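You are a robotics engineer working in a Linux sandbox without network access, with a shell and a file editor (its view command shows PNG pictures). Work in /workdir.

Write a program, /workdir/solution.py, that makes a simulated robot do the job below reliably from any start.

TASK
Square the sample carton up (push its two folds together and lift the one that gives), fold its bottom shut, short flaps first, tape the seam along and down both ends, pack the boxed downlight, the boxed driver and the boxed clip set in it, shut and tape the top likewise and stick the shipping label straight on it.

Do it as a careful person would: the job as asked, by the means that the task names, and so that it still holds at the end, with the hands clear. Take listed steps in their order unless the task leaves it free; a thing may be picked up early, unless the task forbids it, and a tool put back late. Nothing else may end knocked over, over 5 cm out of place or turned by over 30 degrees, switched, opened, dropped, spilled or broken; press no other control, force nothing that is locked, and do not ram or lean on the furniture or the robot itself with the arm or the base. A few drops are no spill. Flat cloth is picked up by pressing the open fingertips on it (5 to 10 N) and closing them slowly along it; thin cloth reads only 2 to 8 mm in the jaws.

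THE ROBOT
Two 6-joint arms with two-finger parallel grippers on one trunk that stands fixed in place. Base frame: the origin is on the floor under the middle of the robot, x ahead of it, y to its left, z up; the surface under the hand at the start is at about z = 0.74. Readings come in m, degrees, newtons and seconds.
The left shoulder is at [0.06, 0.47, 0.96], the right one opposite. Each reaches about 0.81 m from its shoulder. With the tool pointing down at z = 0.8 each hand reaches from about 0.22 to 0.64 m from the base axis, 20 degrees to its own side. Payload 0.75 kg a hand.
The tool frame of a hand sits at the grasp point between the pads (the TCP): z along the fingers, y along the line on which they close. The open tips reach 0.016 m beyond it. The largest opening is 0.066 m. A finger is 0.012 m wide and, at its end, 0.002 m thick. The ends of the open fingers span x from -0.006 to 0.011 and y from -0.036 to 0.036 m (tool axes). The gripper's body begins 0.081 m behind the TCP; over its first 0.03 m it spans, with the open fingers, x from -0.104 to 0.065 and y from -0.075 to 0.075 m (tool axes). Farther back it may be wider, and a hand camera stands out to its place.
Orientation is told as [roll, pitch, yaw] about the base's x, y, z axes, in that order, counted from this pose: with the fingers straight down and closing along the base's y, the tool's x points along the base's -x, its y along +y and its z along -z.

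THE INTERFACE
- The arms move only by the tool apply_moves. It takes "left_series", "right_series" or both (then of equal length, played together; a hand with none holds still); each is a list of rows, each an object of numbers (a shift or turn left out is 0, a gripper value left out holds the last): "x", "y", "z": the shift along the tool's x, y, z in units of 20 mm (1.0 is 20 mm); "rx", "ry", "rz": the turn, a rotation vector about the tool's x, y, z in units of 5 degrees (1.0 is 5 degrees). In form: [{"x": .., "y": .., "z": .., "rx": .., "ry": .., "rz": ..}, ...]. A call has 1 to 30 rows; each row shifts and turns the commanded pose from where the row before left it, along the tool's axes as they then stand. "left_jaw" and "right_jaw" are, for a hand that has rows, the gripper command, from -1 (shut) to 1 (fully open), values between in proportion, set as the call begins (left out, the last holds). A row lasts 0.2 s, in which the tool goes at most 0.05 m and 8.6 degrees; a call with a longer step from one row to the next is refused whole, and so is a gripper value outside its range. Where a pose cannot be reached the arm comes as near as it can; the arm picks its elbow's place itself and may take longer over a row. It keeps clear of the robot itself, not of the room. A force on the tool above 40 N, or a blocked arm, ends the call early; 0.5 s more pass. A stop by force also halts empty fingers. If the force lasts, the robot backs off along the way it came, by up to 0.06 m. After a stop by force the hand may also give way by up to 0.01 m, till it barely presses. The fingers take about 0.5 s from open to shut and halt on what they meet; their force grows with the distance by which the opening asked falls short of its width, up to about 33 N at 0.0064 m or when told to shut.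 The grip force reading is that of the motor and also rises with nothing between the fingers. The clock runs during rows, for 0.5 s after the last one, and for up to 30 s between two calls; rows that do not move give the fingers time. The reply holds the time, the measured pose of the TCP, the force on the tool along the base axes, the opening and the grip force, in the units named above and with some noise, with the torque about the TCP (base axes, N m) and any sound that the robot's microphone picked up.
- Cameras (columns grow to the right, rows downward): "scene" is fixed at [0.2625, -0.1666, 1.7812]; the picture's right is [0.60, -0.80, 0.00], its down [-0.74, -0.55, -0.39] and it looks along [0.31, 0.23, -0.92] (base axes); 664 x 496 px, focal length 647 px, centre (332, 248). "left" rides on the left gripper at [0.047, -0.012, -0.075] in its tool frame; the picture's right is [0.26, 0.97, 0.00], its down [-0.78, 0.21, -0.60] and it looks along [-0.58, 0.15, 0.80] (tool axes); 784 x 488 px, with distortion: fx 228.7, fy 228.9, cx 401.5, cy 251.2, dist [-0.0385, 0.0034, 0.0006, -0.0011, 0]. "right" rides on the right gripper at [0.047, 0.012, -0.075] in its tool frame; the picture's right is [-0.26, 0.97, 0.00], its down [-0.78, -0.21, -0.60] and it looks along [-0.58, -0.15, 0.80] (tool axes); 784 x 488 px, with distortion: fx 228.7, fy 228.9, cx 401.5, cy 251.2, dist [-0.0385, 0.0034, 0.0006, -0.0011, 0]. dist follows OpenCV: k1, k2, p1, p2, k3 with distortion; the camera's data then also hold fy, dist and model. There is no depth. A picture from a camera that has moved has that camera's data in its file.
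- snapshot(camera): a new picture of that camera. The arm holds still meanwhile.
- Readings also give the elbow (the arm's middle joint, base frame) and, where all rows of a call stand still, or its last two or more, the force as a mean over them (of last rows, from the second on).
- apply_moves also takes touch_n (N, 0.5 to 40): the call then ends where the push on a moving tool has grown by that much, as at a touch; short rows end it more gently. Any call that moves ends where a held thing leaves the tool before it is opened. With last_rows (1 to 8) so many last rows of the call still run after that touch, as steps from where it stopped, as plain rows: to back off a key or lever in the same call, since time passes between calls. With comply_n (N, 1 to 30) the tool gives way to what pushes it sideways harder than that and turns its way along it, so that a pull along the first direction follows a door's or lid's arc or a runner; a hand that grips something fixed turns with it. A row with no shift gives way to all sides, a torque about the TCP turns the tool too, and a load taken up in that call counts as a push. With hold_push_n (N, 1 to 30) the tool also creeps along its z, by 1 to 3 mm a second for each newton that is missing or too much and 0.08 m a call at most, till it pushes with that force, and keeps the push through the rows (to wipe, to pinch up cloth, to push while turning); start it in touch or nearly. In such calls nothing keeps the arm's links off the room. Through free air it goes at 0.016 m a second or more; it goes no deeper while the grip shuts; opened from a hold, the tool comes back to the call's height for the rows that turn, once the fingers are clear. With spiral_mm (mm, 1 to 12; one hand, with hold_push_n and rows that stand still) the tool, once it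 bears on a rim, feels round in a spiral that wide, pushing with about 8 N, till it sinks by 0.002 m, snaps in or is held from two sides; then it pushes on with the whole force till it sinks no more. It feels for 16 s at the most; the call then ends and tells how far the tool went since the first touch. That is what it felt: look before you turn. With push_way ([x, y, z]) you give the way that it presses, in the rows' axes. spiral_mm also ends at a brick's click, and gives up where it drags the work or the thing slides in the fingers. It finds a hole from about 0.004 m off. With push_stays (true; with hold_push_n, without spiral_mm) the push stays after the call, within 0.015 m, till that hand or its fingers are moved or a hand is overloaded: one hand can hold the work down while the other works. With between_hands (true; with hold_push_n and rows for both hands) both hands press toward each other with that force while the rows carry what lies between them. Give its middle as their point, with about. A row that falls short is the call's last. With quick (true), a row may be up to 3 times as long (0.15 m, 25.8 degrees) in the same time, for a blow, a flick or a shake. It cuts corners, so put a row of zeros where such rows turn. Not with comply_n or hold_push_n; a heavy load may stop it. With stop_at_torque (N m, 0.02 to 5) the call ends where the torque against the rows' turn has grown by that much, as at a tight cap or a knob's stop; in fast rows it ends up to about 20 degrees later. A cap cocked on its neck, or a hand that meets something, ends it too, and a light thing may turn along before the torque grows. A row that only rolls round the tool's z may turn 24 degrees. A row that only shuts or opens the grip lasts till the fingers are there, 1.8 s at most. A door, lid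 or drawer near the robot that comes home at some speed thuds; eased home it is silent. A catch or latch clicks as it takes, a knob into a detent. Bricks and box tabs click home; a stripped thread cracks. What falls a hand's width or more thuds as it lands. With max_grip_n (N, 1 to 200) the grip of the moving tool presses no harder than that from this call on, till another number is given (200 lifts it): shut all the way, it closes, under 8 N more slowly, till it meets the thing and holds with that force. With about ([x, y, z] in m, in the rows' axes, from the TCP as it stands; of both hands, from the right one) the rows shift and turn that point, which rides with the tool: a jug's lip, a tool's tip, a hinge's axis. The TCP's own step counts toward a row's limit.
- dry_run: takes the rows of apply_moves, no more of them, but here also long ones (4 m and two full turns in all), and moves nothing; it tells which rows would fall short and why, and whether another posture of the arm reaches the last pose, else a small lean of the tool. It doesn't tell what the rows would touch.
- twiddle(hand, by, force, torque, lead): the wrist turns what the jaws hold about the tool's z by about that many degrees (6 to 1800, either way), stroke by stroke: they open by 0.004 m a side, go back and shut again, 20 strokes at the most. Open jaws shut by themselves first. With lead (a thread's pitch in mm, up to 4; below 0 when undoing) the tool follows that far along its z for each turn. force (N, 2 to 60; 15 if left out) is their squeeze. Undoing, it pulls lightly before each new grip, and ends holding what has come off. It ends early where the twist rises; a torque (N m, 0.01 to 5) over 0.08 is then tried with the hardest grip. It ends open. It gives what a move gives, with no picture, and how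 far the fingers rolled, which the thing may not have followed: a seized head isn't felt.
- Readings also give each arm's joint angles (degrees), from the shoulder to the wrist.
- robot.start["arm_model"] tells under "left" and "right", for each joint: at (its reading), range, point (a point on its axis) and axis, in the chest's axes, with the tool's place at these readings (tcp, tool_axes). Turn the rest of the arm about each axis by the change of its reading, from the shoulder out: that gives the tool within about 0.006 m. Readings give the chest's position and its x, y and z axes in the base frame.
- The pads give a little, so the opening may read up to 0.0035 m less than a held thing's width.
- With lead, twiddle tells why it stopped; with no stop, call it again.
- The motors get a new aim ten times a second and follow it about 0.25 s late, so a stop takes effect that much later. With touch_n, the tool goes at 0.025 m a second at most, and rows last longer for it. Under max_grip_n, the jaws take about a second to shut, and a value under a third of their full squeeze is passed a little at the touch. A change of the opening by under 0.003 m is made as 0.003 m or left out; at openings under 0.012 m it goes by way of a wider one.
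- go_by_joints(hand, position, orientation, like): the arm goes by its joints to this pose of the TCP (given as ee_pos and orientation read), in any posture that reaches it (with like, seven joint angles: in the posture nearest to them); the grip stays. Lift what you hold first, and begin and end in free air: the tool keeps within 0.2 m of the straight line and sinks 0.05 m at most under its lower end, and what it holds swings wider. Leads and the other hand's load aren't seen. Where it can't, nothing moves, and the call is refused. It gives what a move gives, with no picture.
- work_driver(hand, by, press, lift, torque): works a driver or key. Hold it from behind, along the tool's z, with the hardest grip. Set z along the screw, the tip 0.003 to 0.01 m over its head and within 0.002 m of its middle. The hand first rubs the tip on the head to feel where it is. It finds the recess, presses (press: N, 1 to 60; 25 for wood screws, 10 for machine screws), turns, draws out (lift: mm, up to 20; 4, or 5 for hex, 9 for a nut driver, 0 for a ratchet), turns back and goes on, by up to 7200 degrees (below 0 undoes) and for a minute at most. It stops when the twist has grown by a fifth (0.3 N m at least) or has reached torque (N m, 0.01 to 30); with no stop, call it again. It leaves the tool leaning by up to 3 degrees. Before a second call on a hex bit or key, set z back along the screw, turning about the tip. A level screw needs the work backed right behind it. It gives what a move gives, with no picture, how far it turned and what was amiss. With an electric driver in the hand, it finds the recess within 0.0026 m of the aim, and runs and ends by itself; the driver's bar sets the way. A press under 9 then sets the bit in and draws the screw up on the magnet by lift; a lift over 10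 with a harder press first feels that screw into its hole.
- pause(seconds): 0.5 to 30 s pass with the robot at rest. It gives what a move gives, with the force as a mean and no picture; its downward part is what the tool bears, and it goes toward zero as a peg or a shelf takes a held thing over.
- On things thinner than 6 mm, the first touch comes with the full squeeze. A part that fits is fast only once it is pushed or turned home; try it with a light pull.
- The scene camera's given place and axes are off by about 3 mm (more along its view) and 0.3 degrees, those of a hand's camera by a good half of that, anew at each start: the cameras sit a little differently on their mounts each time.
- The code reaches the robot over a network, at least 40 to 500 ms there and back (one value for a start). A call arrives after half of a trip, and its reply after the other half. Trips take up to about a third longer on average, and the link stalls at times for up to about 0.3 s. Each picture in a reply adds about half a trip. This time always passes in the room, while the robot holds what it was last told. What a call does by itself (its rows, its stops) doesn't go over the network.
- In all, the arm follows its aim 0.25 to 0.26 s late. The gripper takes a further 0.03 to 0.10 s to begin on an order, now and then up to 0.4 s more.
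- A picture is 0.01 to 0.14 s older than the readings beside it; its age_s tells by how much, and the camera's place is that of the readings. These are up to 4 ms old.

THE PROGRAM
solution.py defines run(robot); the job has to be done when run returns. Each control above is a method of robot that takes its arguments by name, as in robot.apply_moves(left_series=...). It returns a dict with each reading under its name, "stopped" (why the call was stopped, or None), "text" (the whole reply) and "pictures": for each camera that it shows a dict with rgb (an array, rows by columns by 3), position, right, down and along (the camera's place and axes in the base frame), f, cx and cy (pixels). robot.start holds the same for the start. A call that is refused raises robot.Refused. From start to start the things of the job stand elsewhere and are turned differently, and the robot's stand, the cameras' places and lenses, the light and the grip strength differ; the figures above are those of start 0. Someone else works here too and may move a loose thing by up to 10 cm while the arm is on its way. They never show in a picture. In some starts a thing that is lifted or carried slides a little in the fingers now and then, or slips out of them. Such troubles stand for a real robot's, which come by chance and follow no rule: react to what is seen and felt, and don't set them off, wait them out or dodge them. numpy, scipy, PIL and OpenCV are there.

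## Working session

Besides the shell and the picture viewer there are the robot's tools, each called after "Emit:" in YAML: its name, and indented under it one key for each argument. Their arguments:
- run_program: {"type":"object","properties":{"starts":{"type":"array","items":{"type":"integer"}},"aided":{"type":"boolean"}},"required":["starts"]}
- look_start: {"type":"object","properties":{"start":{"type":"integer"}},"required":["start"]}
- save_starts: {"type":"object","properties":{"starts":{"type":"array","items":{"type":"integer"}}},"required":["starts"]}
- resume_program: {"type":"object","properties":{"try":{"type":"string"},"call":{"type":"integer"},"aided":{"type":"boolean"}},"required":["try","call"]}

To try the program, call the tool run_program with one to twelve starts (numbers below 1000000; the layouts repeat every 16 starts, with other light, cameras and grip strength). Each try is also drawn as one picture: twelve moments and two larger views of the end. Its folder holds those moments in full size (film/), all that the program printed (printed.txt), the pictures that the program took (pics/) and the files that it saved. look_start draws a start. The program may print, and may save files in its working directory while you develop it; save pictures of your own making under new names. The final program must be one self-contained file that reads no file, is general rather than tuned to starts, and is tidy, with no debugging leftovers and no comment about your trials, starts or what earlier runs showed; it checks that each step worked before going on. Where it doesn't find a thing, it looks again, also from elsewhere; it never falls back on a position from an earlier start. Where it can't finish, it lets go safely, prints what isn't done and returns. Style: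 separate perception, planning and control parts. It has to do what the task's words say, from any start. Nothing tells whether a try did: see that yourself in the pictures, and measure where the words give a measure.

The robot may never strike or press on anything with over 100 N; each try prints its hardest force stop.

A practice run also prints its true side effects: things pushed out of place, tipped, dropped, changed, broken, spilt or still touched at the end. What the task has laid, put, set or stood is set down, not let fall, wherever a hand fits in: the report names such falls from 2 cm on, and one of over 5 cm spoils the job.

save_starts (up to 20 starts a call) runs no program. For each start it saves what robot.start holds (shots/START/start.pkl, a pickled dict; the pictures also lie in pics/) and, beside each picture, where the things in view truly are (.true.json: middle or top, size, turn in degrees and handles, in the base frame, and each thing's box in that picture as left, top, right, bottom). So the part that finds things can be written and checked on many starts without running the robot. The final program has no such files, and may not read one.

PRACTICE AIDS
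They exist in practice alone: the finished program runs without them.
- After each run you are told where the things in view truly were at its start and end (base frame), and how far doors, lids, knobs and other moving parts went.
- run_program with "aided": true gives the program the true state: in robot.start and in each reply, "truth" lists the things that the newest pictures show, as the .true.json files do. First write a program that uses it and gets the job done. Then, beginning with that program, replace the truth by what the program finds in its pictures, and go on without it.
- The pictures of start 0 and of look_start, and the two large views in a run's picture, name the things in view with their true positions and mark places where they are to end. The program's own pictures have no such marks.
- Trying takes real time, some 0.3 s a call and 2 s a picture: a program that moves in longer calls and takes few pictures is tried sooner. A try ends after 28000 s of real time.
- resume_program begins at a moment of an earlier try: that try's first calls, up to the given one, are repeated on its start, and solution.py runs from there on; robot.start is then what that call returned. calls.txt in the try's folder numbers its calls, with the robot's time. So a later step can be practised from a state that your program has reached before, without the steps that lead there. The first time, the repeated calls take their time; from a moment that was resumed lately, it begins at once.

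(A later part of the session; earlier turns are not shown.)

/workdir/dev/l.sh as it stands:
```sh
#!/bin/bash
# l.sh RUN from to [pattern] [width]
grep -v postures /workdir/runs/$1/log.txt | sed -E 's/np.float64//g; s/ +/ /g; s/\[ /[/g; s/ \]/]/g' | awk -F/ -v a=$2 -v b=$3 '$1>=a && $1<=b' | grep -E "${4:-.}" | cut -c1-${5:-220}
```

Emit:
run_program:
  starts: [1,5,14,15,7,2,9,4,8,17,21,42]
  aided: true

```text
start 1: the program ran to its end; ended at 1248 s after 523 calls; force stops 0; side effects: none; picture: runs/095_start1/film.png
truly, at the start (base frame, m): sample carton middle [0.471, 0.014, 0.742], turned -125.0 degrees; boxed downlight middle [0.456, 0.383, 0.761], turned -96.0 degrees; sample carton inside top [0.434, 0.04, 0.828], turned -125.0 degrees; boxed driver middle [0.34, 0.224, 0.756], turned 52.0 degrees; boxed clip set middle [0.237, 0.282, 0.755], turned -101.0 degrees; shipping label middle [0.686, -0.228, 0.815], turned -74.0 degrees; sample carton back bottom flap middle [0.296, -0.071, 0.752], turned to 0.0 degrees (shut 90.0, open 0.0); sample carton right bottom flap middle [0.279, -0.102, 0.745], turned to -0.0 degrees (shut 90.0, open 0.0); sample carton left bottom flap middle [0.417, 0.094, 0.749], turned to 0.0 degrees (shut 90.0, open 0.0); sample carton back wall middle [0.373, -0.125, 0.752], turned to 178.0 degrees (shut 90.0, open 0.0); sample carton front bottom flap middle [0.394, 0.068, 0.742], turned to 0.0 degrees (shut 90.0, open 0.0); sample carton back top flap middle [0.45, -0.179, 0.752], turned to 0.0 degrees (shut 90.0, open 0.0); sample carton left wall middle [0.491, 0.043, 0.749], turned to 2.0 degrees (shut 90.0, open 0.0); sample carton front top flap middle [0.547, -0.04, 0.742], turned to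 0.0 degrees (shut 90.0, open 0.0); sample carton left top flap middle [0.564, -0.009, 0.749], turned to 0.0 degrees (shut 90.0, open 0.0)
truly, at the end (base frame, m): sample carton middle [0.333, -0.093, 0.876], turned -26.0 degrees; boxed downlight middle [0.456, 0.383, 0.761], turned -96.0 degrees; boxed driver middle [0.32, 0.361, 0.756], turned -30.0 degrees; boxed clip set middle [0.258, 0.222, 0.755], turned -179.0 degrees; shipping label middle [0.686, -0.228, 0.815], turned -74.0 degrees; sample carton front bottom flap middle [0.348, -0.062, 0.953], turned to 53.5 degrees (shut 90.0, open 0.0)
truly, parts that move: sample carton back bottom flap turns from 90 (shut) to 0 (open) degrees: 0 at the start, -0.3 to 90.4 on the way, 57.1 at the end; sample carton right bottom flap turns from 90 (shut) to 0 (open) degrees: -0 at the start, -0 to 153.1 on the way, 93 at the end; sample carton left bottom flap turns from 90 (shut) to 0 (open) degrees: 0 at the start, 0 to 153.7 on the way, 93.1 at the end; sample carton back wall turns from 90 (shut) to 0 (open) degrees: 178 at the start, 45 to 178 on the way, 91.5 at the end; sample carton front bottom flap turns from 90 (shut) to 0 (open) degrees: 0 at the start, -0.4 to 90.4 on the way, 53.5 at the end; sample carton back top flap turns from 90 (shut) to 0 (open) degrees: 0 at the start, -0.5 to 5.4 on the way, 1.1 at the end; sample carton left wall turns from 90 (shut) to 0 (open) degrees: 2 at the start, 2 to 135 on the way, 88.5 at the end; sample carton front top flap turns from 90 (shut) to 0 (open) degrees: 0 at the start, -3.5 to 2.1 on the way, -0.1 at the end
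Trouble: the clip set is not in the hand
Trouble: a move was stopped: stopped in row 4 (right hand): the held thing left the tool; the commanded pose is now the measured one
Trouble: the tape gun is not to be seen
Trouble: the tape gun is not to be seen
Trouble: the tape gun is not to be seen
Trouble: the tape gun is not to be seen
Trouble: the tape gun is not to be seen
Trouble: the tape gun is not to be seen
Trouble: the tape gun is not to be seen
Trouble: the tape gun is not to be seen

start 5: the program ran to its end; ended at 1978 s after 887 calls; force stops 0; side effects: none; picture: runs/095_start5/film.png
truly, at the start (base frame, m): sample carton middle [0.375, 0.131, 0.742], turned -90.0 degrees; boxed downlight middle [0.588, 0.186, 0.761], turned -106.0 degrees; sample carton inside top [0.33, 0.131, 0.828], turned -90.0 degrees; boxed driver middle [0.493, 0.364, 0.756], turned 97.0 degrees; boxed clip set middle [0.281, 0.358, 0.755], turned -4.0 degrees; shipping label middle [0.61, -0.154, 0.815], turned -90.0 degrees; sample carton back wall middle [0.375, -0.039, 0.752], turned to 178.0 degrees (shut 90.0, open 0.0); sample carton back bottom flap middle [0.281, -0.039, 0.752], turned to 0.0 degrees (shut 90.0, open 0.0); sample carton back top flap middle [0.469, -0.039, 0.752], turned to 0.0 degrees (shut 90.0, open 0.0); sample carton front bottom flap middle [0.281, 0.131, 0.742], turned to 0.0 degrees (shut 90.0, open 0.0); sample carton left wall middle [0.375, 0.166, 0.749], turned to 2.0 degrees (shut 90.0, open 0.0); sample carton left bottom flap middle [0.285, 0.166, 0.749], turned to 0.0 degrees (shut 90.0, open 0.0); sample carton front top flap middle [0.469, 0.131, 0.742], turned to 0.0 degrees (shut 90.0, open 0.0);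 sample carton left top flap middle [0.465, 0.166, 0.749], turned to 0.0 degrees (shut 90.0, open 0.0); red tape gun middle [0.399, -0.307, 0.769], turned 5.0 degrees; label feeder middle [0.636, -0.154, 0.777], turned -90.0 degrees
truly, at the end (base frame, m): sample carton middle [0.345, -0.069, 0.792], turned 151.0 degrees; shipping label middle [0.364, -0.025, 0.845], turned -119.0 degrees; red tape gun middle [0.4, -0.306, 0.769], turned 6.0 degrees
truly, parts that move: sample carton back wall turns from 90 (shut) to 0 (open) degrees: 178 at the start, 45 to 178 on the way, 92.2 at the end; sample carton back bottom flap turns from 90 (shut) to 0 (open) degrees: 0 at the start, -0.1 to 90.4 on the way, 89.9 at the end; sample carton back top flap turns from 90 (shut) to 0 (open) degrees: 0 at the start, -2.7 to 90.3 on the way, 89.9 at the end; sample carton front bottom flap turns from 90 (shut) to 0 (open) degrees: 0 at the start, 0 to 90.4 on the way, 90 at the end; sample carton left wall turns from 90 (shut) to 0 (open) degrees: 2 at the start, 2 to 135 on the way, 87.8 at the end; sample carton left bottom flap turns from 90 (shut) to 0 (open) degrees: 0 at the start, 0 to 153.3 on the way, 89.7 at the end; sample carton front top flap turns from 90 (shut) to 0 (open) degrees: 0 at the start, -2.5 to 90.3 on the way, 90.1 at the end; sample carton left top flap turns from 90 (shut) to 0 (open) degrees: 0 at the start, 0 to 124.4 on the way, 89.8 at the end

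start 14: the program ran to its end; ended at 3007 s after 1488 calls; force stops 0; side effects: none; picture: runs/095_start14/film.png
truly, at the start (base frame, m): sample carton middle [0.413, -0.025, 0.742], turned -68.0 degrees; boxed downlight middle [0.536, 0.162, 0.761], turned -4.0 degrees; sample carton inside top [0.372, -0.041, 0.828], turned -68.0 degrees; boxed driver middle [0.61, 0.044, 0.756], turned -107.0 degrees; boxed clip set middle [0.585, 0.306, 0.755], turned -115.0 degrees; shipping label middle [0.68, -0.275, 0.815], turned -115.0 degrees; sample carton front bottom flap middle [0.326, -0.06, 0.742], turned to 0.0 degrees (shut 90.0, open 0.0); sample carton left bottom flap middle [0.316, -0.026, 0.749], turned to 0.0 degrees (shut 90.0, open 0.0); sample carton back bottom flap middle [0.39, -0.217, 0.752], turned to 0.0 degrees (shut 90.0, open 0.0); sample carton left wall middle [0.4, 0.008, 0.749], turned to 2.0 degrees (shut 90.0, open 0.0); sample carton back wall middle [0.477, -0.182, 0.752], turned to 178.0 degrees (shut 90.0, open 0.0); sample carton left top flap middle [0.483, 0.042, 0.749], turned to 0.0 degrees (shut 90.0, open 0.0); sample carton front top flap middle [0.5, 0.011, 0.742], turned to 0.0 degrees (shut 90.0, open 0.0); sample carton back top flap middle [0.564, -0.147, 0.752], turned to 0.0 degrees (shut 90.0, open 0.0); lens carrier middle [0.395, 0.882, 0.746], turned -86.0 degrees; red tape gun middle [0.371, -0.417, 0.769], turned 6.0 degrees
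truly, at the end (base frame, m): sample carton middle [0.353, -0.124, 0.792], turned 150.0 degrees; shipping label middle [0.372, -0.082, 0.845], turned -120.0 degrees; red tape gun middle [0.373, -0.415, 0.769], turned 5.0 degrees
truly, parts that move: sample carton front bottom flap turns from 90 (shut) to 0 (open) degrees: 0 at the start, 0 to 90.4 on the way, 90 at the end; sample carton left bottom flap turns from 90 (shut) to 0 (open) degrees: 0 at the start, 0 to 154 on the way, 89.7 at the end; sample carton back bottom flap turns from 90 (shut) to 0 (open) degrees: 0 at the start, 0 to 90.4 on the way, 89.9 at the end; sample carton left wall turns from 90 (shut) to 0 (open) degrees: 2 at the start, 2 to 135 on the way, 87.8 at the end; sample carton back wall turns from 90 (shut) to 0 (open) degrees: 178 at the start, 45 to 178 on the way, 92.3 at the end; sample carton left top flap turns from 90 (shut) to 0 (open) degrees: 0 at the start, 0 to 123.3 on the way, 89.8 at the end; sample carton front top flap turns from 90 (shut) to 0 (open) degrees: 0 at the start, -3.2 to 90.3 on the way, 90 at the end; sample carton back top flap turns from 90 (shut) to 0 (open) degrees: 0 at the start, -3.3 to 90.3 on the way, 89.9 at the end
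Not done: some of a seam is still bare

start 15: the program ran to its end; ended at 2489 s after 1319 calls; force stops 0; side effects: none; picture: runs/095_start15/film.png
truly, at the start (base frame, m): sample carton middle [0.441, 0.066, 0.742], turned -95.0 degrees; boxed downlight middle [0.574, 0.36, 0.761], turned 77.0 degrees; sample carton inside top [0.396, 0.07, 0.828], turned -95.0 degrees; boxed driver middle [0.454, 0.29, 0.756], turned -92.0 degrees; boxed clip set middle [0.341, 0.255, 0.755], turned 166.0 degrees; shipping label middle [0.705, -0.274, 0.815], turned -112.0 degrees; sample carton back bottom flap middle [0.332, -0.095, 0.752], turned to 0.0 degrees (shut 90.0, open 0.0); sample carton back wall middle [0.426, -0.103, 0.752], turned to 178.0 degrees (shut 90.0, open 0.0); sample carton front bottom flap middle [0.347, 0.075, 0.742], turned to 0.0 degrees (shut 90.0, open 0.0); sample carton left bottom flap middle [0.354, 0.109, 0.749], turned to 0.0 degrees (shut 90.0, open 0.0); sample carton back top flap middle [0.519, -0.111, 0.752], turned to 0.0 degrees (shut 90.0, open 0.0); sample carton left wall middle [0.444, 0.101, 0.749], turned to 2.0 degrees (shut 90.0, open 0.0); sample carton front top flap middle [0.534, 0.058, 0.742], turned to 0.0 degrees (shut 90.0, open 0.0); sample carton left top flap middle [0.534, 0.093, 0.749], turned to 0.0 degrees (shut 90.0, open 0.0); red tape gun middle [0.443, -0.366, 0.769], turned 8.0 degrees
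truly, at the end (base frame, m): sample carton middle [0.343, -0.122, 0.792], turned 151.0 degrees; shipping label middle [0.362, -0.078, 0.845], turned -119.0 degrees; red tape gun middle [0.441, -0.365, 0.769], turned 10.0 degrees
truly, parts that move: sample carton back bottom flap turns from 90 (shut) to 0 (open) degrees: 0 at the start, -0.4 to 90.4 on the way, 89.9 at the end; sample carton back wall turns from 90 (shut) to 0 (open) degrees: 178 at the start, 45 to 178 on the way, 92 at the end; sample carton front bottom flap turns from 90 (shut) to 0 (open) degrees: 0 at the start, 0 to 90.4 on the way, 90 at the end; sample carton left bottom flap turns from 90 (shut) to 0 (open) degrees: 0 at the start, 0 to 153.6 on the way, 89.7 at the end; sample carton back top flap turns from 90 (shut) to 0 (open) degrees: 0 at the start, -1.7 to 90.3 on the way, 89.8 at the end; sample carton left wall turns from 90 (shut) to 0 (open) degrees: 2 at the start, 2 to 135 on the way, 88 at the end; sample carton front top flap turns from 90 (shut) to 0 (open) degrees: 0 at the start, -2.8 to 90.3 on the way, 90 at the end; sample carton left top flap turns from 90 (shut) to 0 (open) degrees: 0 at the start, 0 to 124.4 on the way, 89.7 at the end
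Trouble: a move was stopped: stopped in row 4 (left hand): the held thing left the tool; the commanded pose is now the measured one
Not done: some of a seam is still bare

start 7: the program ran to its end; ended at 1326 s after 694 calls; force stops 0; side effects: none; picture: runs/095_start7/film.png
truly, at the start (base frame, m): sample carton middle [0.407, -0.105, 0.742], turned -85.0 degrees; boxed downlight middle [0.489, 0.127, 0.761], turned 63.0 degrees; sample carton inside top [0.362, -0.109, 0.828], turned -85.0 degrees; boxed driver middle [0.293, 0.184, 0.756], turned -12.0 degrees; boxed clip set middle [0.301, 0.083, 0.755], turned -99.0 degrees; shipping label middle [0.67, -0.392, 0.815], turned -99.0 degrees; sample carton front bottom flap middle [0.313, -0.113, 0.742], turned to 0.0 degrees (shut 90.0, open 0.0); sample carton left bottom flap middle [0.314, -0.078, 0.749], turned to 0.0 degrees (shut 90.0, open 0.0); sample carton back bottom flap middle [0.327, -0.283, 0.752], turned to 0.0 degrees (shut 90.0, open 0.0); sample carton left wall middle [0.404, -0.07, 0.749], turned to 2.0 degrees (shut 90.0, open 0.0); sample carton back wall middle [0.421, -0.275, 0.752], turned to 178.0 degrees (shut 90.0, open 0.0); sample carton left top flap middle [0.493, -0.063, 0.749], turned to 0.0 degrees (shut 90.0, open 0.0); sample carton front top flap middle [0.5, -0.098, 0.742], turned to 0.0 degrees (shut 90.0, open 0.0); sample carton back top flap middle [0.514, -0.267, 0.752], turned to 0.0 degrees (shut 90.0, open 0.0)
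truly, at the end (base frame, m): sample carton middle [0.342, -0.118, 0.876], turned -27.0 degrees; boxed downlight middle [0.542, 0.258, 0.761], turned 150.0 degrees; sample carton inside top [0.381, -0.04, 0.921], turned -27.0 degrees; boxed driver middle [0.263, 0.239, 0.756], turned -60.0 degrees; boxed clip set middle [0.325, 0.339, 0.755], turned -180.0 degrees; shipping label middle [0.67, -0.392, 0.815], turned -99.0 degrees; sample carton front bottom flap middle [0.361, -0.079, 0.927], turned to 90.3 degrees (shut 90.0, open 0.0)
truly, parts that move: sample carton front bottom flap turns from 90 (shut) to 0 (open) degrees: 0 at the start, -0.1 to 90.4 on the way, 90.3 at the end; sample carton left bottom flap turns from 90 (shut) to 0 (open) degrees: 0 at the start, 0 to 154.2 on the way, 93.8 at the end; sample carton back bottom flap turns from 90 (shut) to 0 (open) degrees: 0 at the start, 0 to 90.4 on the way, 90.4 at the end; sample carton left wall turns from 90 (shut) to 0 (open) degrees: 2 at the start, 2 to 135 on the way, 87.7 at the end; sample carton back wall turns from 90 (shut) to 0 (open) degrees: 178 at the start, 45 to 178 on the way, 92.3 at the end; sample carton left top flap turns from 90 (shut) to 0 (open) degrees: 0 at the start, 0 to 0 on the way, -0 at the end; sample carton front top flap turns from 90 (shut) to 0 (open) degrees: 0 at the start, -2.9 to 3.3 on the way, 0.5 at the end; sample carton back top flap turns from 90 (shut) to 0 (open) degrees: 0 at the start, -1.7 to 4.7 on the way, 0.1 at the end
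Trouble: the tape gun does not lie in its place
Trouble: a move was stopped: stopped in row 13 (right hand): the held thing left the tool; the commanded pose is now the measured one
Trouble: the tape gun lies so that it cannot be taken
Trouble: the tape gun lies so that it cannot be taken
Trouble: the tape gun lies so that it cannot be taken
Trouble: the tape gun lies so that it cannot be taken
Trouble: the tape gun lies so that it cannot be taken
Trouble: the tape gun lies so that it cannot be taken
Trouble: the tape gun lies so that it cannot be taken
Trouble: the tape gun lies so that it cannot be taken
Trouble: the tape gun lies so that it cannot be taken
Trouble: the tape gun lies so that it cannot be taken

start 2: the program ran to its end; ended at 1775 s after 915 calls; force stops 0; side effects: none; picture: runs/095_start2/film.png
truly, at the start (base frame, m): sample carton middle [0.375, -0.019, 0.742], turned -90.0 degrees; boxed downlight middle [0.459, 0.278, 0.761], turned -105.0 degrees; sample carton inside top [0.33, -0.019, 0.828], turned -90.0 degrees; boxed driver middle [0.582, -0.021, 0.756], turned 45.0 degrees; boxed clip set middle [0.221, 0.209, 0.755], turned -92.0 degrees; shipping label middle [0.61, -0.304, 0.815], turned -90.0 degrees; sample carton left wall middle [0.375, 0.016, 0.749], turned to 2.0 degrees (shut 90.0, open 0.0); sample carton left top flap middle [0.465, 0.016, 0.749], turned to 0.0 degrees (shut 90.0, open 0.0); sample carton left bottom flap middle [0.285, 0.016, 0.749], turned to 0.0 degrees (shut 90.0, open 0.0); sample carton front top flap middle [0.469, -0.019, 0.742], turned to 0.0 degrees (shut 90.0, open 0.0); sample carton front bottom flap middle [0.281, -0.019, 0.742], turned to 0.0 degrees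 (shut 90.0, open 0.0); sample carton back bottom flap middle [0.281, -0.189, 0.752], turned to 0.0 degrees (shut 90.0, open 0.0); sample carton back wall middle [0.375, -0.189, 0.752], turned to 178.0 degrees (shut 90.0, open 0.0); sample carton back top flap middle [0.469, -0.189, 0.752], turned to 0.0 degrees (shut 90.0, open 0.0); leaflet middle [0.764, 0.056, 0.873], turned -90.0 degrees; red tape gun middle [0.399, -0.457, 0.769], turned 5.0 degrees
truly, at the end (base frame, m): sample carton middle [0.345, -0.12, 0.792], turned 150.0 degrees; shipping label middle [0.362, -0.077, 0.845], turned -120.0 degrees; red tape gun middle [0.395, -0.453, 0.769], turned 7.0 degrees
truly, parts that move: sample carton left wall turns from 90 (shut) to 0 (open) degrees: 2 at the start, 2 to 135 on the way, 87.9 at the end; sample carton left top flap turns from 90 (shut) to 0 (open) degrees: 0 at the start, 0 to 123.3 on the way, 89.9 at the end; sample carton left bottom flap turns from 90 (shut) to 0 (open) degrees: 0 at the start, 0 to 154.3 on the way, 89.7 at the end; sample carton front top flap turns from 90 (shut) to 0 (open) degrees: 0 at the start, -2.7 to 90.3 on the way, 90.2 at the end; sample carton front bottom flap turns from 90 (shut) to 0 (open) degrees: 0 at the start, 0 to 90.4 on the way, 90 at the end; sample carton back bottom flap turns from 90 (shut) to 0 (open) degrees: 0 at the start, -0.3 to 90.4 on the way, 89.9 at the end; sample carton back wall turns from 90 (shut) to 0 (open) degrees: 178 at the start, 45 to 178 on the way, 92.1 at the end; sample carton back top flap turns from 90 (shut) to 0 (open) degrees: 0 at the start, -2.3 to 90.3 on the way, 89.9 at the end
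Trouble: the driver has been moved

start 9: the program ran to its end; ended at 1729 s after 901 calls; force stops 0; side effects: none; picture: runs/095_start9/film.png
truly, at the start (base frame, m): sample carton middle [0.375, -0.019, 0.742], turned -90.0 degrees; boxed downlight middle [0.545, 0.195, 0.761], turned -158.0 degrees; sample carton inside top [0.33, -0.019, 0.828], turned -90.0 degrees; boxed driver middle [0.396, 0.333, 0.756], turned -171.0 degrees; boxed clip set middle [0.391, 0.218, 0.755], turned 64.0 degrees; shipping label middle [0.61, -0.304, 0.815], turned -90.0 degrees; sample carton back wall middle [0.375, -0.189, 0.752], turned to 178.0 degrees (shut 90.0, open 0.0); sample carton back bottom flap middle [0.281, -0.189, 0.752], turned to 0.0 degrees (shut 90.0, open 0.0); sample carton front bottom flap middle [0.281, -0.019, 0.742], turned to 0.0 degrees (shut 90.0, open 0.0); sample carton left wall middle [0.375, 0.016, 0.749], turned to 2.0 degrees (shut 90.0, open 0.0); sample carton left bottom flap middle [0.285, 0.016, 0.749], turned to 0.0 degrees (shut 90.0, open 0.0); sample carton back top flap middle [0.469, -0.189, 0.752], turned to 0.0 degrees (shut 90.0, open 0.0); sample carton front top flap middle [0.469, -0.019, 0.742], turned to 0.0 degrees (shut 90.0, open 0.0); sample carton left top flap middle [0.465, 0.016, 0.749], turned to 0.0 degrees (shut 90.0, open 0.0); leaflet middle [0.764, 0.056, 0.873], turned -90.0 degrees; label feeder middle [0.636, -0.304, 0.777], turned -90.0 degrees
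truly, at the end (base frame, m): sample carton middle [0.341, -0.115, 0.792], turned 150.0 degrees; shipping label middle [0.36, -0.074, 0.845], turned -121.0 degrees; red tape gun middle [0.402, -0.459, 0.769], turned 7.0 degrees
truly, parts that move: sample carton back wall turns from 90 (shut) to 0 (open) degrees: 178 at the start, 45 to 178 on the way, 92.1 at the end; sample carton back bottom flap turns from 90 (shut) to 0 (open) degrees: 0 at the start, -0.4 to 90.4 on the way, 89.9 at the end; sample carton front bottom flap turns from 90 (shut) to 0 (open) degrees: 0 at the start, -0.3 to 90.4 on the way, 90 at the end; sample carton left wall turns from 90 (shut) to 0 (open) degrees: 2 at the start, 2 to 135 on the way, 87.9 at the end; sample carton left bottom flap turns from 90 (shut) to 0 (open) degrees: 0 at the start, 0 to 153.9 on the way, 89.7 at the end; sample carton back top flap turns from 90 (shut) to 0 (open) degrees: 0 at the start, -1.5 to 90.3 on the way, 89.9 at the end; sample carton front top flap turns from 90 (shut) to 0 (open) degrees: 0 at the start, -2.9 to 90.3 on the way, 90.1 at the end; sample carton left top flap turns from 90 (shut) to 0 (open) degrees: 0 at the start, 0 to 124.4 on the way, 89.9 at the end

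start 4: the program ran to its end; ended at 2693 s after 1272 calls; force stops 0; side effects: none; picture: runs/095_start4/film.png
truly, at the start (base frame, m): boxed downlight middle [0.493, 0.248, 0.761], turned -69.0 degrees; sample carton inside top [0.35, -0.021, 0.828], turned -96.0 degrees; boxed driver middle [0.589, 0.053, 0.756], turned 93.0 degrees; boxed clip set middle [0.275, 0.23, 0.755], turned 177.0 degrees; shipping label middle [0.584, -0.246, 0.815], turned -89.0 degrees; sample carton back bottom flap middle [0.282, -0.185, 0.752], turned to 0.0 degrees (shut 90.0, open 0.0); sample carton back wall middle [0.376, -0.195, 0.752], turned to 178.0 degrees (shut 90.0, open 0.0); sample carton front bottom flap middle [0.301, -0.016, 0.742], turned to 0.0 degrees (shut 90.0, open 0.0); sample carton left bottom flap middle [0.308, 0.019, 0.749], turned to 0.0 degrees (shut 90.0, open 0.0); sample carton left wall middle [0.398, 0.009, 0.749], turned to 2.0 degrees (shut 90.0, open 0.0); sample carton back top flap middle [0.469, -0.205, 0.752], turned to 0.0 degrees (shut 90.0, open 0.0); sample carton front top flap middle [0.487, -0.036, 0.742], turned to 0.0 degrees (shut 90.0, open 0.0); sample carton left top flap middle [0.487, -0.001, 0.749], turned to 0.0 degrees (shut 90.0, open 0.0); label feeder middle [0.61, -0.246, 0.777], turned -89.0 degrees; red tape gun middle [0.456, -0.438, 0.769], turned 6.0 degrees
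truly, at the end (base frame, m): sample carton middle [0.342, -0.121, 0.792], turned 150.0 degrees; shipping label middle [0.361, -0.077, 0.845], turned -120.0 degrees; red tape gun middle [0.455, -0.438, 0.769], turned 9.0 degrees
truly, parts that move: sample carton back bottom flap turns from 90 (shut) to 0 (open) degrees: 0 at the start, -0.3 to 90.4 on the way, 89.7 at the end; sample carton back wall turns from 90 (shut) to 0 (open) degrees: 178 at the start, 45 to 178 on the way, 92 at the end; sample carton front bottom flap turns from 90 (shut) to 0 (open) degrees: 0 at the start, -0.4 to 90.4 on the way, 90 at the end; sample carton left bottom flap turns from 90 (shut) to 0 (open) degrees: 0 at the start, 0 to 152.7 on the way, 89.7 at the end; sample carton left wall turns from 90 (shut) to 0 (open) degrees: 2 at the start, 2 to 135 on the way, 88 at the end; sample carton back top flap turns from 90 (shut) to 0 (open) degrees: 0 at the start, -4.7 to 90.3 on the way, 89.7 at the end; sample carton front top flap turns from 90 (shut) to 0 (open) degrees: 0 at the start, -2.6 to 90.3 on the way, 90.1 at the end; sample carton left top flap turns from 90 (shut) to 0 (open) degrees: 0 at the start, 0 to 122.1 on the way, 89.8 at the end
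Not done: some of a seam is still bare

start 8: the program ran to its end; ended at 1937 s after 995 calls; force stops 0; side effects: none; picture: runs/095_start8/film.png
truly, at the start (base frame, m): sample carton middle [0.391, -0.049, 0.742], turned -79.0 degrees; boxed downlight middle [0.553, 0.284, 0.761], turned 2.0 degrees; sample carton inside top [0.347, -0.058, 0.828], turned -79.0 degrees; boxed driver middle [0.575, 0.043, 0.756], turned -52.0 degrees; boxed clip set middle [0.278, 0.346, 0.755], turned -19.0 degrees; shipping label middle [0.628, -0.265, 0.815], turned -97.0 degrees; sample carton back wall middle [0.423, -0.216, 0.752], turned to 178.0 degrees (shut 90.0, open 0.0); sample carton back bottom flap middle [0.33, -0.234, 0.752], turned to 0.0 degrees (shut 90.0, open 0.0); sample carton back top flap middle [0.515, -0.199, 0.752], turned to 0.0 degrees (shut 90.0, open 0.0); sample carton front bottom flap middle [0.299, -0.067, 0.742], turned to 0.0 degrees (shut 90.0, open 0.0); sample carton left wall middle [0.385, -0.015, 0.749], turned to 2.0 degrees (shut 90.0, open 0.0); sample carton left bottom flap middle [0.296, -0.032, 0.749], turned to 0.0 degrees (shut 90.0, open 0.0); sample carton front top flap middle [0.483, -0.032, 0.742], turned to 0.0 degrees (shut 90.0, open 0.0); sample carton left top flap middle [0.473, 0.002, 0.749], turned to 0.0 degrees (shut 90.0, open 0.0); label feeder middle [0.653, -0.268, 0.777], turned -97.0 degrees; red tape gun middle [0.489, -0.484, 0.769], turned -8.0 degrees
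truly, at the end (base frame, m): sample carton middle [0.353, -0.118, 0.792], turned 149.0 degrees; shipping label middle [0.369, -0.072, 0.845], turned -121.0 degrees; red tape gun middle [0.49, -0.482, 0.769], turned -7.0 degrees
truly, parts that move: sample carton back wall turns from 90 (shut) to 0 (open) degrees: 178 at the start, 45 to 178 on the way, 92.1 at the end; sample carton back bottom flap turns from 90 (shut) to 0 (open) degrees: 0 at the start, -0.3 to 90.4 on the way, 89.9 at the end; sample carton back top flap turns from 90 (shut) to 0 (open) degrees: 0 at the start, -4.5 to 90.3 on the way, 89.9 at the end; sample carton front bottom flap turns from 90 (shut) to 0 (open) degrees: 0 at the start, 0 to 90.4 on the way, 89.9 at the end; sample carton left wall turns from 90 (shut) to 0 (open) degrees: 2 at the start, 2 to 135 on the way, 87.9 at the end; sample carton left bottom flap turns from 90 (shut) to 0 (open) degrees: 0 at the start, 0 to 154.6 on the way, 89.7 at the end; sample carton front top flap turns from 90 (shut) to 0 (open) degrees: 0 at the start, -2.7 to 90.3 on the way, 90.1 at the end; sample carton left top flap turns from 90 (shut) to 0 (open) degrees: 0 at the start, 0 to 119.8 on the way, 89.8 at the end

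start 17: the program ran to its end; ended at 2392 s after 1118 calls; force stops 0; side effects: none; picture: runs/095_start17/film.png
truly, at the start (base frame, m): sample carton middle [0.471, 0.014, 0.742], turned -125.0 degrees; boxed downlight middle [0.457, 0.383, 0.761], turned -96.0 degrees; sample carton inside top [0.434, 0.04, 0.828], turned -125.0 degrees; boxed driver middle [0.34, 0.224, 0.756], turned 52.0 degrees; shipping label middle [0.686, -0.228, 0.815], turned -74.0 degrees; sample carton back bottom flap middle [0.296, -0.071, 0.752], turned to 0.0 degrees (shut 90.0, open 0.0); sample carton back wall middle [0.373, -0.125, 0.752], turned to 178.0 degrees (shut 90.0, open 0.0); sample carton right bottom flap middle [0.279, -0.102, 0.745], turned to -0.0 degrees (shut 90.0, open 0.0); sample carton right wall middle [0.353, -0.154, 0.745], turned to 2.0 degrees (shut 90.0, open 0.0); sample carton back top flap middle [0.45, -0.179, 0.752], turned to 0.0 degrees (shut 90.0, open 0.0); sample carton right top flap middle [0.426, -0.205, 0.745], turned to -0.0 degrees (shut 90.0, open 0.0); sample carton front bottom flap middle [0.394, 0.068, 0.742], turned to 0.0 degrees (shut 90.0, open 0.0); sample carton left bottom flap middle [0.417, 0.094, 0.749], turned to 0.0 degrees (shut 90.0, open 0.0); sample carton left wall middle [0.491, 0.043, 0.749], turned to 2.0 degrees (shut 90.0, open 0.0); sample carton front top flap middle [0.547, -0.04, 0.742], turned to 0.0 degrees (shut 90.0, open 0.0); sample carton left top flap middle [0.564, -0.009, 0.749], turned to 0.0 degrees (shut 90.0, open 0.0)
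truly, at the end (base frame, m): sample carton middle [0.342, -0.119, 0.792], turned 151.0 degrees; shipping label middle [0.359, -0.077, 0.845], turned -121.0 degrees; red tape gun middle [0.45, -0.43, 0.769], turned -5.0 degrees
truly, parts that move: sample carton back bottom flap turns from 90 (shut) to 0 (open) degrees: 0 at the start, -0.3 to 90.4 on the way, 90 at the end; sample carton back wall turns from 90 (shut) to 0 (open) degrees: 178 at the start, 45 to 178 on the way, 92.2 at the end; sample carton right bottom flap turns from 90 (shut) to 0 (open) degrees: -0 at the start, -0 to 153.3 on the way, 89.7 at the end; sample carton right wall turns from 90 (shut) to 0 (open) degrees: 2 at the start, 2 to 135 on the way, 87.8 at the end; sample carton back top flap turns from 90 (shut) to 0 (open) degrees: 0 at the start, -1.3 to 90.3 on the way, 89.9 at the end; sample carton right top flap turns from 90 (shut) to 0 (open) degrees: -0 at the start, -0 to 123.2 on the way, 89.9 at the end; sample carton front bottom flap turns from 90 (shut) to 0 (open) degrees: 0 at the start, -0.3 to 90.4 on the way, 90 at the end; sample carton left bottom flap turns from 90 (shut) to 0 (open) degrees: 0 at the start, 0 to 154.3 on the way, 89.8 at the end
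Not done: some of a seam is still bare

start 21: the program ran to its end; ended at 1515 s after 709 calls; force stops 0; side effects: none; picture: runs/095_start21/film.png
truly, at the start (base frame, m): sample carton middle [0.375, 0.131, 0.742], turned -90.0 degrees; boxed downlight middle [0.588, 0.186, 0.761], turned -106.0 degrees; sample carton inside top [0.33, 0.131, 0.828], turned -90.0 degrees; boxed driver middle [0.493, 0.364, 0.756], turned 97.0 degrees; boxed clip set middle [0.281, 0.358, 0.755], turned -4.0 degrees; shipping label middle [0.61, -0.154, 0.815], turned -90.0 degrees; sample carton back wall middle [0.375, -0.039, 0.752], turned to 178.0 degrees (shut 90.0, open 0.0); sample carton back bottom flap middle [0.281, -0.039, 0.752], turned to 0.0 degrees (shut 90.0, open 0.0); sample carton back top flap middle [0.469, -0.039, 0.752], turned to 0.0 degrees (shut 90.0, open 0.0); sample carton front bottom flap middle [0.281, 0.131, 0.742], turned to 0.0 degrees (shut 90.0, open 0.0); sample carton left wall middle [0.375, 0.166, 0.749], turned to 2.0 degrees (shut 90.0, open 0.0); sample carton left bottom flap middle [0.285, 0.166, 0.749], turned to 0.0 degrees (shut 90.0, open 0.0); sample carton front top flap middle [0.469, 0.131, 0.742], turned to 0.0 degrees (shut 90.0, open 0.0); sample carton left top flap middle [0.465, 0.166, 0.749], turned to 0.0 degrees (shut 90.0, open 0.0); red tape gun middle [0.399, -0.307, 0.769], turned 5.0 degrees; label feeder middle [0.636, -0.154, 0.777], turned -90.0 degrees
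truly, at the end (base frame, m): sample carton middle [0.363, -0.056, 0.792], turned -180.0 degrees; boxed downlight middle [0.596, 0.299, 0.761], turned -90.0 degrees; boxed driver middle [0.493, 0.364, 0.756], turned 97.0 degrees; boxed clip set middle [0.281, 0.358, 0.755], turned -4.0 degrees; shipping label middle [0.61, -0.154, 0.815], turned -90.0 degrees; sample carton back top flap middle [0.356, 0.117, 0.886], turned to 0.7 degrees (shut 90.0, open 0.0); red tape gun middle [0.398, -0.306, 0.769], turned 6.0 degrees
truly, parts that move: sample carton back wall turns from 90 (shut) to 0 (open) degrees: 178 at the start, 45 to 178 on the way, 92.1 at the end; sample carton back bottom flap turns from 90 (shut) to 0 (open) degrees: 0 at the start, -0.2 to 90.4 on the way, 90.2 at the end; sample carton back top flap turns from 90 (shut) to 0 (open) degrees: 0 at the start, -0.7 to 6 on the way, 0.7 at the end; sample carton front bottom flap turns from 90 (shut) to 0 (open) degrees: 0 at the start, -0.4 to 90.4 on the way, 90.2 at the end; sample carton left wall turns from 90 (shut) to 0 (open) degrees: 2 at the start, 2 to 135 on the way, 87.9 at the end; sample carton left bottom flap turns from 90 (shut) to 0 (open) degrees: 0 at the start, 0 to 154 on the way, 90.2 at the end; sample carton front top flap turns from 90 (shut) to 0 (open) degrees: 0 at the start, -2.6 to 2.1 on the way, 0.3 at the end; sample carton left top flap turns from 90 (shut) to 0 (open) degrees: 0 at the start, 0 to 0 on the way, -0 at the end
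Not done: some of a seam is still bare
Trouble: the downlight cannot be taken so that it goes into the carton
Trouble: the downlight cannot be taken so that it goes into the carton
Trouble: the downlight cannot be taken so that it goes into the carton

start 42: the program ran to its end; ended at 1795 s after 885 calls; force stops 0; side effects: none; picture: runs/095_start42/film.png
truly, at the start (base frame, m): boxed downlight middle [0.457, 0.318, 0.761], turned -152.0 degrees; sample carton inside top [0.43, -0.012, 0.828], turned -97.0 degrees; boxed driver middle [0.287, 0.178, 0.756], turned -74.0 degrees; boxed clip set middle [0.296, 0.343, 0.755], turned 62.0 degrees; shipping label middle [0.635, -0.248, 0.815], turned -100.0 degrees; sample carton back bottom flap middle [0.361, -0.175, 0.752], turned to 0.0 degrees (shut 90.0, open 0.0); sample carton back wall middle [0.454, -0.186, 0.752], turned to 178.0 degrees (shut 90.0, open 0.0); sample carton right bottom flap middle [0.36, -0.21, 0.745], turned to -0.0 degrees (shut 90.0, open 0.0); sample carton front bottom flap middle [0.381, -0.006, 0.742], turned to 0.0 degrees (shut 90.0, open 0.0); sample carton back top flap middle [0.547, -0.197, 0.752], turned to 0.0 degrees (shut 90.0, open 0.0); sample carton left bottom flap middle [0.389, 0.028, 0.749], turned to 0.0 degrees (shut 90.0, open 0.0); sample carton left wall middle [0.478, 0.018, 0.749], turned to 2.0 degrees (shut 90.0, open 0.0); sample carton front top flap middle [0.567, -0.028, 0.742], turned to 0.0 degrees (shut 90.0, open 0.0); sample carton left top flap middle [0.567, 0.007, 0.749], turned to 0.0 degrees (shut 90.0, open 0.0); label feeder middle [0.661, -0.252, 0.777], turned -100.0 degrees; red tape gun middle [0.516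, -0.476, 0.769], turned 30.0 degrees
truly, at the end (base frame, m): sample carton middle [0.343, -0.115, 0.792], turned 151.0 degrees; shipping label middle [0.364, -0.07, 0.845], turned -118.0 degrees
truly, parts that move: sample carton back bottom flap turns from 90 (shut) to 0 (open) degrees: 0 at the start, -0.4 to 90.4 on the way, 89.8 at the end; sample carton back wall turns from 90 (shut) to 0 (open) degrees: 178 at the start, 45 to 178 on the way, 92 at the end; sample carton right bottom flap turns from 90 (shut) to 0 (open) degrees: -0 at the start, -0 to 153.9 on the way, 89.7 at the end; sample carton front bottom flap turns from 90 (shut) to 0 (open) degrees: 0 at the start, -0.8 to 90.4 on the way, 90 at the end; sample carton back top flap turns from 90 (shut) to 0 (open) degrees: 0 at the start, -1.1 to 90.3 on the way, 89.9 at the end; sample carton left bottom flap turns from 90 (shut) to 0 (open) degrees: 0 at the start, 0 to 154.4 on the way, 89.9 at the end; sample carton left wall turns from 90 (shut) to 0 (open) degrees: 2 at the start, 2 to 135 on the way, 88 at the end; sample carton front top flap turns from 90 (shut) to 0 (open) degrees: 0 at the start, -2.7 to 90.3 on the way, 90.1 at the end
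```

```bash
cd /workdir; cat > dev/tl.sh <<'E'
#!/bin/bash
# tl.sh RUN_startN : compact taping log
/workdir/dev/l.sh $1 ${2:-0} ${3:-9000} " G |before tape|before again| seam |TROUBLE" 190 | grep -v "G back" | sed -E 's/ aim \[[^]]*\]//; s/ box .*//; s/ est \[[^]]*\]//; s/ turn \[[^]]*\]//; s/ F \[[^]]*\]//; s/ op [0-9.]+//; s/^[0-9]+\/[0-9]+ G//; s/ true//; s/ rips / r/; s/pry /p/; s/ z -[0-9]+ p/ p/; s/(p[0-9]+ r[0-9]+) \[.*tw/\1/; s/(seen [^[]*|ready |run [^[]*|top [^[]*|third [^[]*|end [^[]*)(\[[^]]*\]).*/\1\2/; s/ run -[0-9]+//; s/\[-?[0-9]+ (-?[0-9]+ -?[0-9]+)\]/(\1)/; s/^[0-9]+\/[0-9]+ +seam/\nSEAM/; s/ 100/ +/g; s/\[100/[+/g' | tr '\n' '|' | sed 's/=== MARK before/\n/g; s/|SEAM/\n   SEAM/g'; echo
E
chmod +x dev/tl.sh; for s in 5 2 9 8 42 14; do echo "== $s"; dev/tl.sh 095_start$s; done
```

```text
== 5
278/714 
 tape| ready (4 -37)| p9 r1 -1.08| seen 4 -41 (7 -40)| r2 (7 -43)| r3 (8 -12)| on top 3 (4 8)| third r3 (8 9)| end r8 (-2 9)| ready (-7 -19)| p9 r2 1.17| seen -6 -24 (2 -23)| r3 (3 -18)| r4 (1 -49)|
   SEAM (100 +) [+ + + + + + + + + + + + + + + + + + + + + + +] [+ + 99]|673/1571 
 tape| ready (1 -36)| p9 r2 -0.97| seen -12 -43 (-9 -42)| ready (-3 -37)| p9 r1 -1.07| seen 2 -42 (-3 -42)| r2 (-3 -42)| r4 (-2 -18)| on top 3 (1 10)| third r3 (2 10)| end r7 (-3 10)| ready (-10 -14)| p9 r2 1.16| seen -3 -22 (-6 -18)| r2 (-3 -11)| r3 (-2 -47)|
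   SEAM (100 +) [+ + + + + + + + + + + + + + + + + + + + + + +] [95 99 +]|
== 2
122/183 TROUBLE Trouble the driver has been moved make_room:2289 <genexpr>:2289 hand_over:2315 transfer:2339 pick_box:2349|339/719 
 tape| ready (8 -39)| p9 r1 -0.82| seen -1 -39 (4 -41)| r2 (8 -43)| r3 (11 -14)| on top 1 (4 9)| third r3 (5 8)| end r7 (3 9)| ready (-2 -16)| p9 r1 1.13| seen 1 -26 (10 -25)| r2 (15 -11)| r3 (14 -47)|
   SEAM (100 +) [+ + + + + + + + + + + + + + + + + + + + + + +] [+ + 89]|713/1439 
 tape| ready (8 -42)| p9 r1 -0.91| seen 1 -40 (5 -42)| r1 (4 -42)| r3 (5 -15)| on top 3 (2 8)| third r3 (6 9)| end r7 (1 9)| ready (-7 -15)| p12 r1 1.09| seen -4 -26 (-6 -20)| r1 (0 -10)| r2 (0 -47)|
   SEAM (100 +) [+ + + + + + + + + + + + + + + + + + + + + + +] [94 94 +]|
== 9
299/660 
 tape| ready (5 -39)| p9 r1 -0.90| seen 0 -39 (0 -38)| r1 (0 -39)| r2 (0 -15)| on top 1 (4 8)| third r3 (6 8)| end r7 (7 9)| ready (1 -20)| p9 r1 1.10| seen -15 -17 (9 -24)| ready (0 -19)| p9 r1 1.27| seen 6 -14 (8 -13)| r1 (7 -10)| r2 (5 -47)|
   SEAM (100 60) [+ + + + + + + + + + + + + + + + + + + + + + +] [91 93 83]|700/1400 
 tape| ready (6 -38)| p9 r1 -0.93| seen 3 -40 (1 -39)| r1 (0 -41)| r3 (-3 -12)| on top 3 (2 9)| third r3 (6 8)| end r8 (0 8)| ready (-5 -18)| p9 r1 1.10| seen -6 -24 (-5 -22)| r1 (-1 -14)| r2 (-2 -49)|
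   SEAM (100 +) [+ + + + + + + + + + + + + + + + + + + + + + +] [+ + 99]|
== 8
277/650 
 tape| ready (6 -39)| p9 r1 -0.86| seen 0 -41 (1 -43)| r2 (2 -42)| r3 (1 -14)| on top 2 (6 9)| third r3 (6 9)| end r7 (0 9)| ready (-10 -12)| p9 r1 1.11| seen -5 -27 (-6 -23)| r2 (-3 -12)| r3 (-5 -48)|
   SEAM (100 +) [+ + + + + + + + + + + + + + + + + + + + + + +] [94 94 70]|658/1384 
 tape| ready (5 -38)| p9 r1 -0.95| seen 4 -40 (4 -40)| r1 (3 -40)| r2 (3 -14)| on top 4 (4 8)| third r3 (3 8)| end r7 (-4 9)| ready (-15 -12)| p12 r0 1.18| seen -13 -24 (-16 -17)| ready (-3 -8)| p9 r2 0.34| seen 6 4 (4 9)| ready (-5 -10)| p9 r2 0.39| seen 1 5 (-8 13)|
   SEAM (100 +) [+ + + + + + + + + + + + + + + + + + + + + + +] [83 58 +]|811/1619 
 again [1]| on top 4 (4 9)| third r3 (2 8)| end r7 (-7 9)| ready (-7 -19)| p12 r1 0.98| seen 7 -24 (-2 -17)| r1 (1 -6)| r2 (2 -45)|
   SEAM (100 +) [+ + + + + + + + + + + + + + + + + + + + + + +] [80 95 +]|
== 42
305/703 
 tape| ready (8 -39)| p9 r1 -1.00| seen 4 -34 (5 -34)| r2 (8 -46)| r3 (11 -17)| on top 2 (2 8)| third r3 (6 9)| end r7 (-2 9)| ready (-7 -20)| p9 r2 1.08| seen 4 -23 (-5 -22)| r3 (-3 -12)| r4 (-1 -50)|
   SEAM (100 +) [+ + + + + + + + + + + + + + + + + + + + + + +] [82 66 75]|686/1452 
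 tape| ready (6 -38)| p9 r1 -1.09| seen -1 -39 (0 -38)| r1 (0 -40)| r2 (1 -10)| on top 3 (6 8)| third r3 (5 9)| end r8 (3 9)| ready (-3 -23)| p9 r2 1.15| seen -9 -17 (-4 -21)| r2 (-1 -16)| r3 (-1 -55)|
   SEAM (100 +) [+ + + + + + + + + + + + + + + + + + + + + + +] [99 + +]|
== 14
307/753 
 tape| ready (11 -39)| p12 r1 -0.71| seen 4 -39 (7 -43)| r2 (6 -47)| r2 (6 -19)| on top 2 (4 8)| third r3 (5 8)| end r7 (6 8)| ready (-4 -18)| p12 r1 1.00| seen -1 -32 (4 -30)| r1 (3 -23)| r2 (4 -57)|
   SEAM (100 +) [+ + + + + + + + + + + + + + + + + + + + + + +] [96 90 97]|439/990 
 again [-1]| ready (4 -40)| p15 r1 -0.81| seen 1 -34 (-8 -41)| r1 (-9 -54)| r1 (-8 -24)| on top 1 (2 8)| third r3 (-1 9)| end r7 (-6 9)|
   SEAM (100 +) [+ + + + + + + + + + + + + + + + + + + + + + +] [99 83 94]|557/1208 
 again [-1]| ready (2 -43)| p18 r1 -0.80| seen 15 -33 (-8 -46)| ready (-2 -41)| p21 r0 -1.01| seen 34 -22 (-5 -44)| ready (-2 -41)| p9 r1 -0.73| seen 7 -29 (-8 -38)| r2 (-8 -53)| r2 (-7 -23)| on top 0 (1 10)| third r3 (1 9)| end r7 (-1 10)|
   SEAM (100 +) [+ + 99 + + + + + + + + + + + + + + + + + + + +] [+ 88 94]|705/1477 
 again [-1]|960/2054 
 tape| ready (7 -40)| p9 r1 -0.60| seen -20 -39 (-18 -41)| ready (3 -40)| p21 r0 -0.97| seen -4 -37 (-6 -37)| r1 (-8 -47)| r2 (-6 -18)| on top 1 (5 10)| third r3 (6 10)| end r7 (2 10)| ready (-4 -18)| p9 r1 0.91| seen 19 -28 (26 -25)| ready (-2 -15)| p9 r0 1.41| seen -13 -14 (-2 -10)| ready (-1 -16)| p9 r1 0.43| seen -10 9 (-3 12)|
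   SEAM (100 +) [+ + + + + + + + + + + + + + + + + + + + + + +] [96 49 +]|1133/2353 
 again [1]| on top 3 (1 8)| third r3 (3 9)| end r7 (-4 9)| ready (-13 -14)| p21 r0 1.12| seen 26 -17 (25 -13)| ready (-4 -14)| p9 r2 0.40| seen -2 7 (-7 10)| ready (-1 -17)| p9 r1 1.67| seen 1 -17 (-2 -12)| r2 (-2 19)| r2 (10 10)|
   SEAM (100 +) [+ + + + + + + + + + + + + + + + + + + + + + +] [97 48 +]|1286/2626 
 again [1]| on top 3 (1 8)| third r3 (3 9)| end r7 (-2 9)| ready (-11 -15)| p15 r1 0.95| seen 16 -26 (20 -23)| ready (-1 -15)| p9 r1 1.49| seen 1 -18 (-4 -14)| r2 (-3 19)| r2 (7 11)|
   SEAM (100 +) [+ + + + + + + + + + + + + + + + + + + + + + +] [97 + +]|
```

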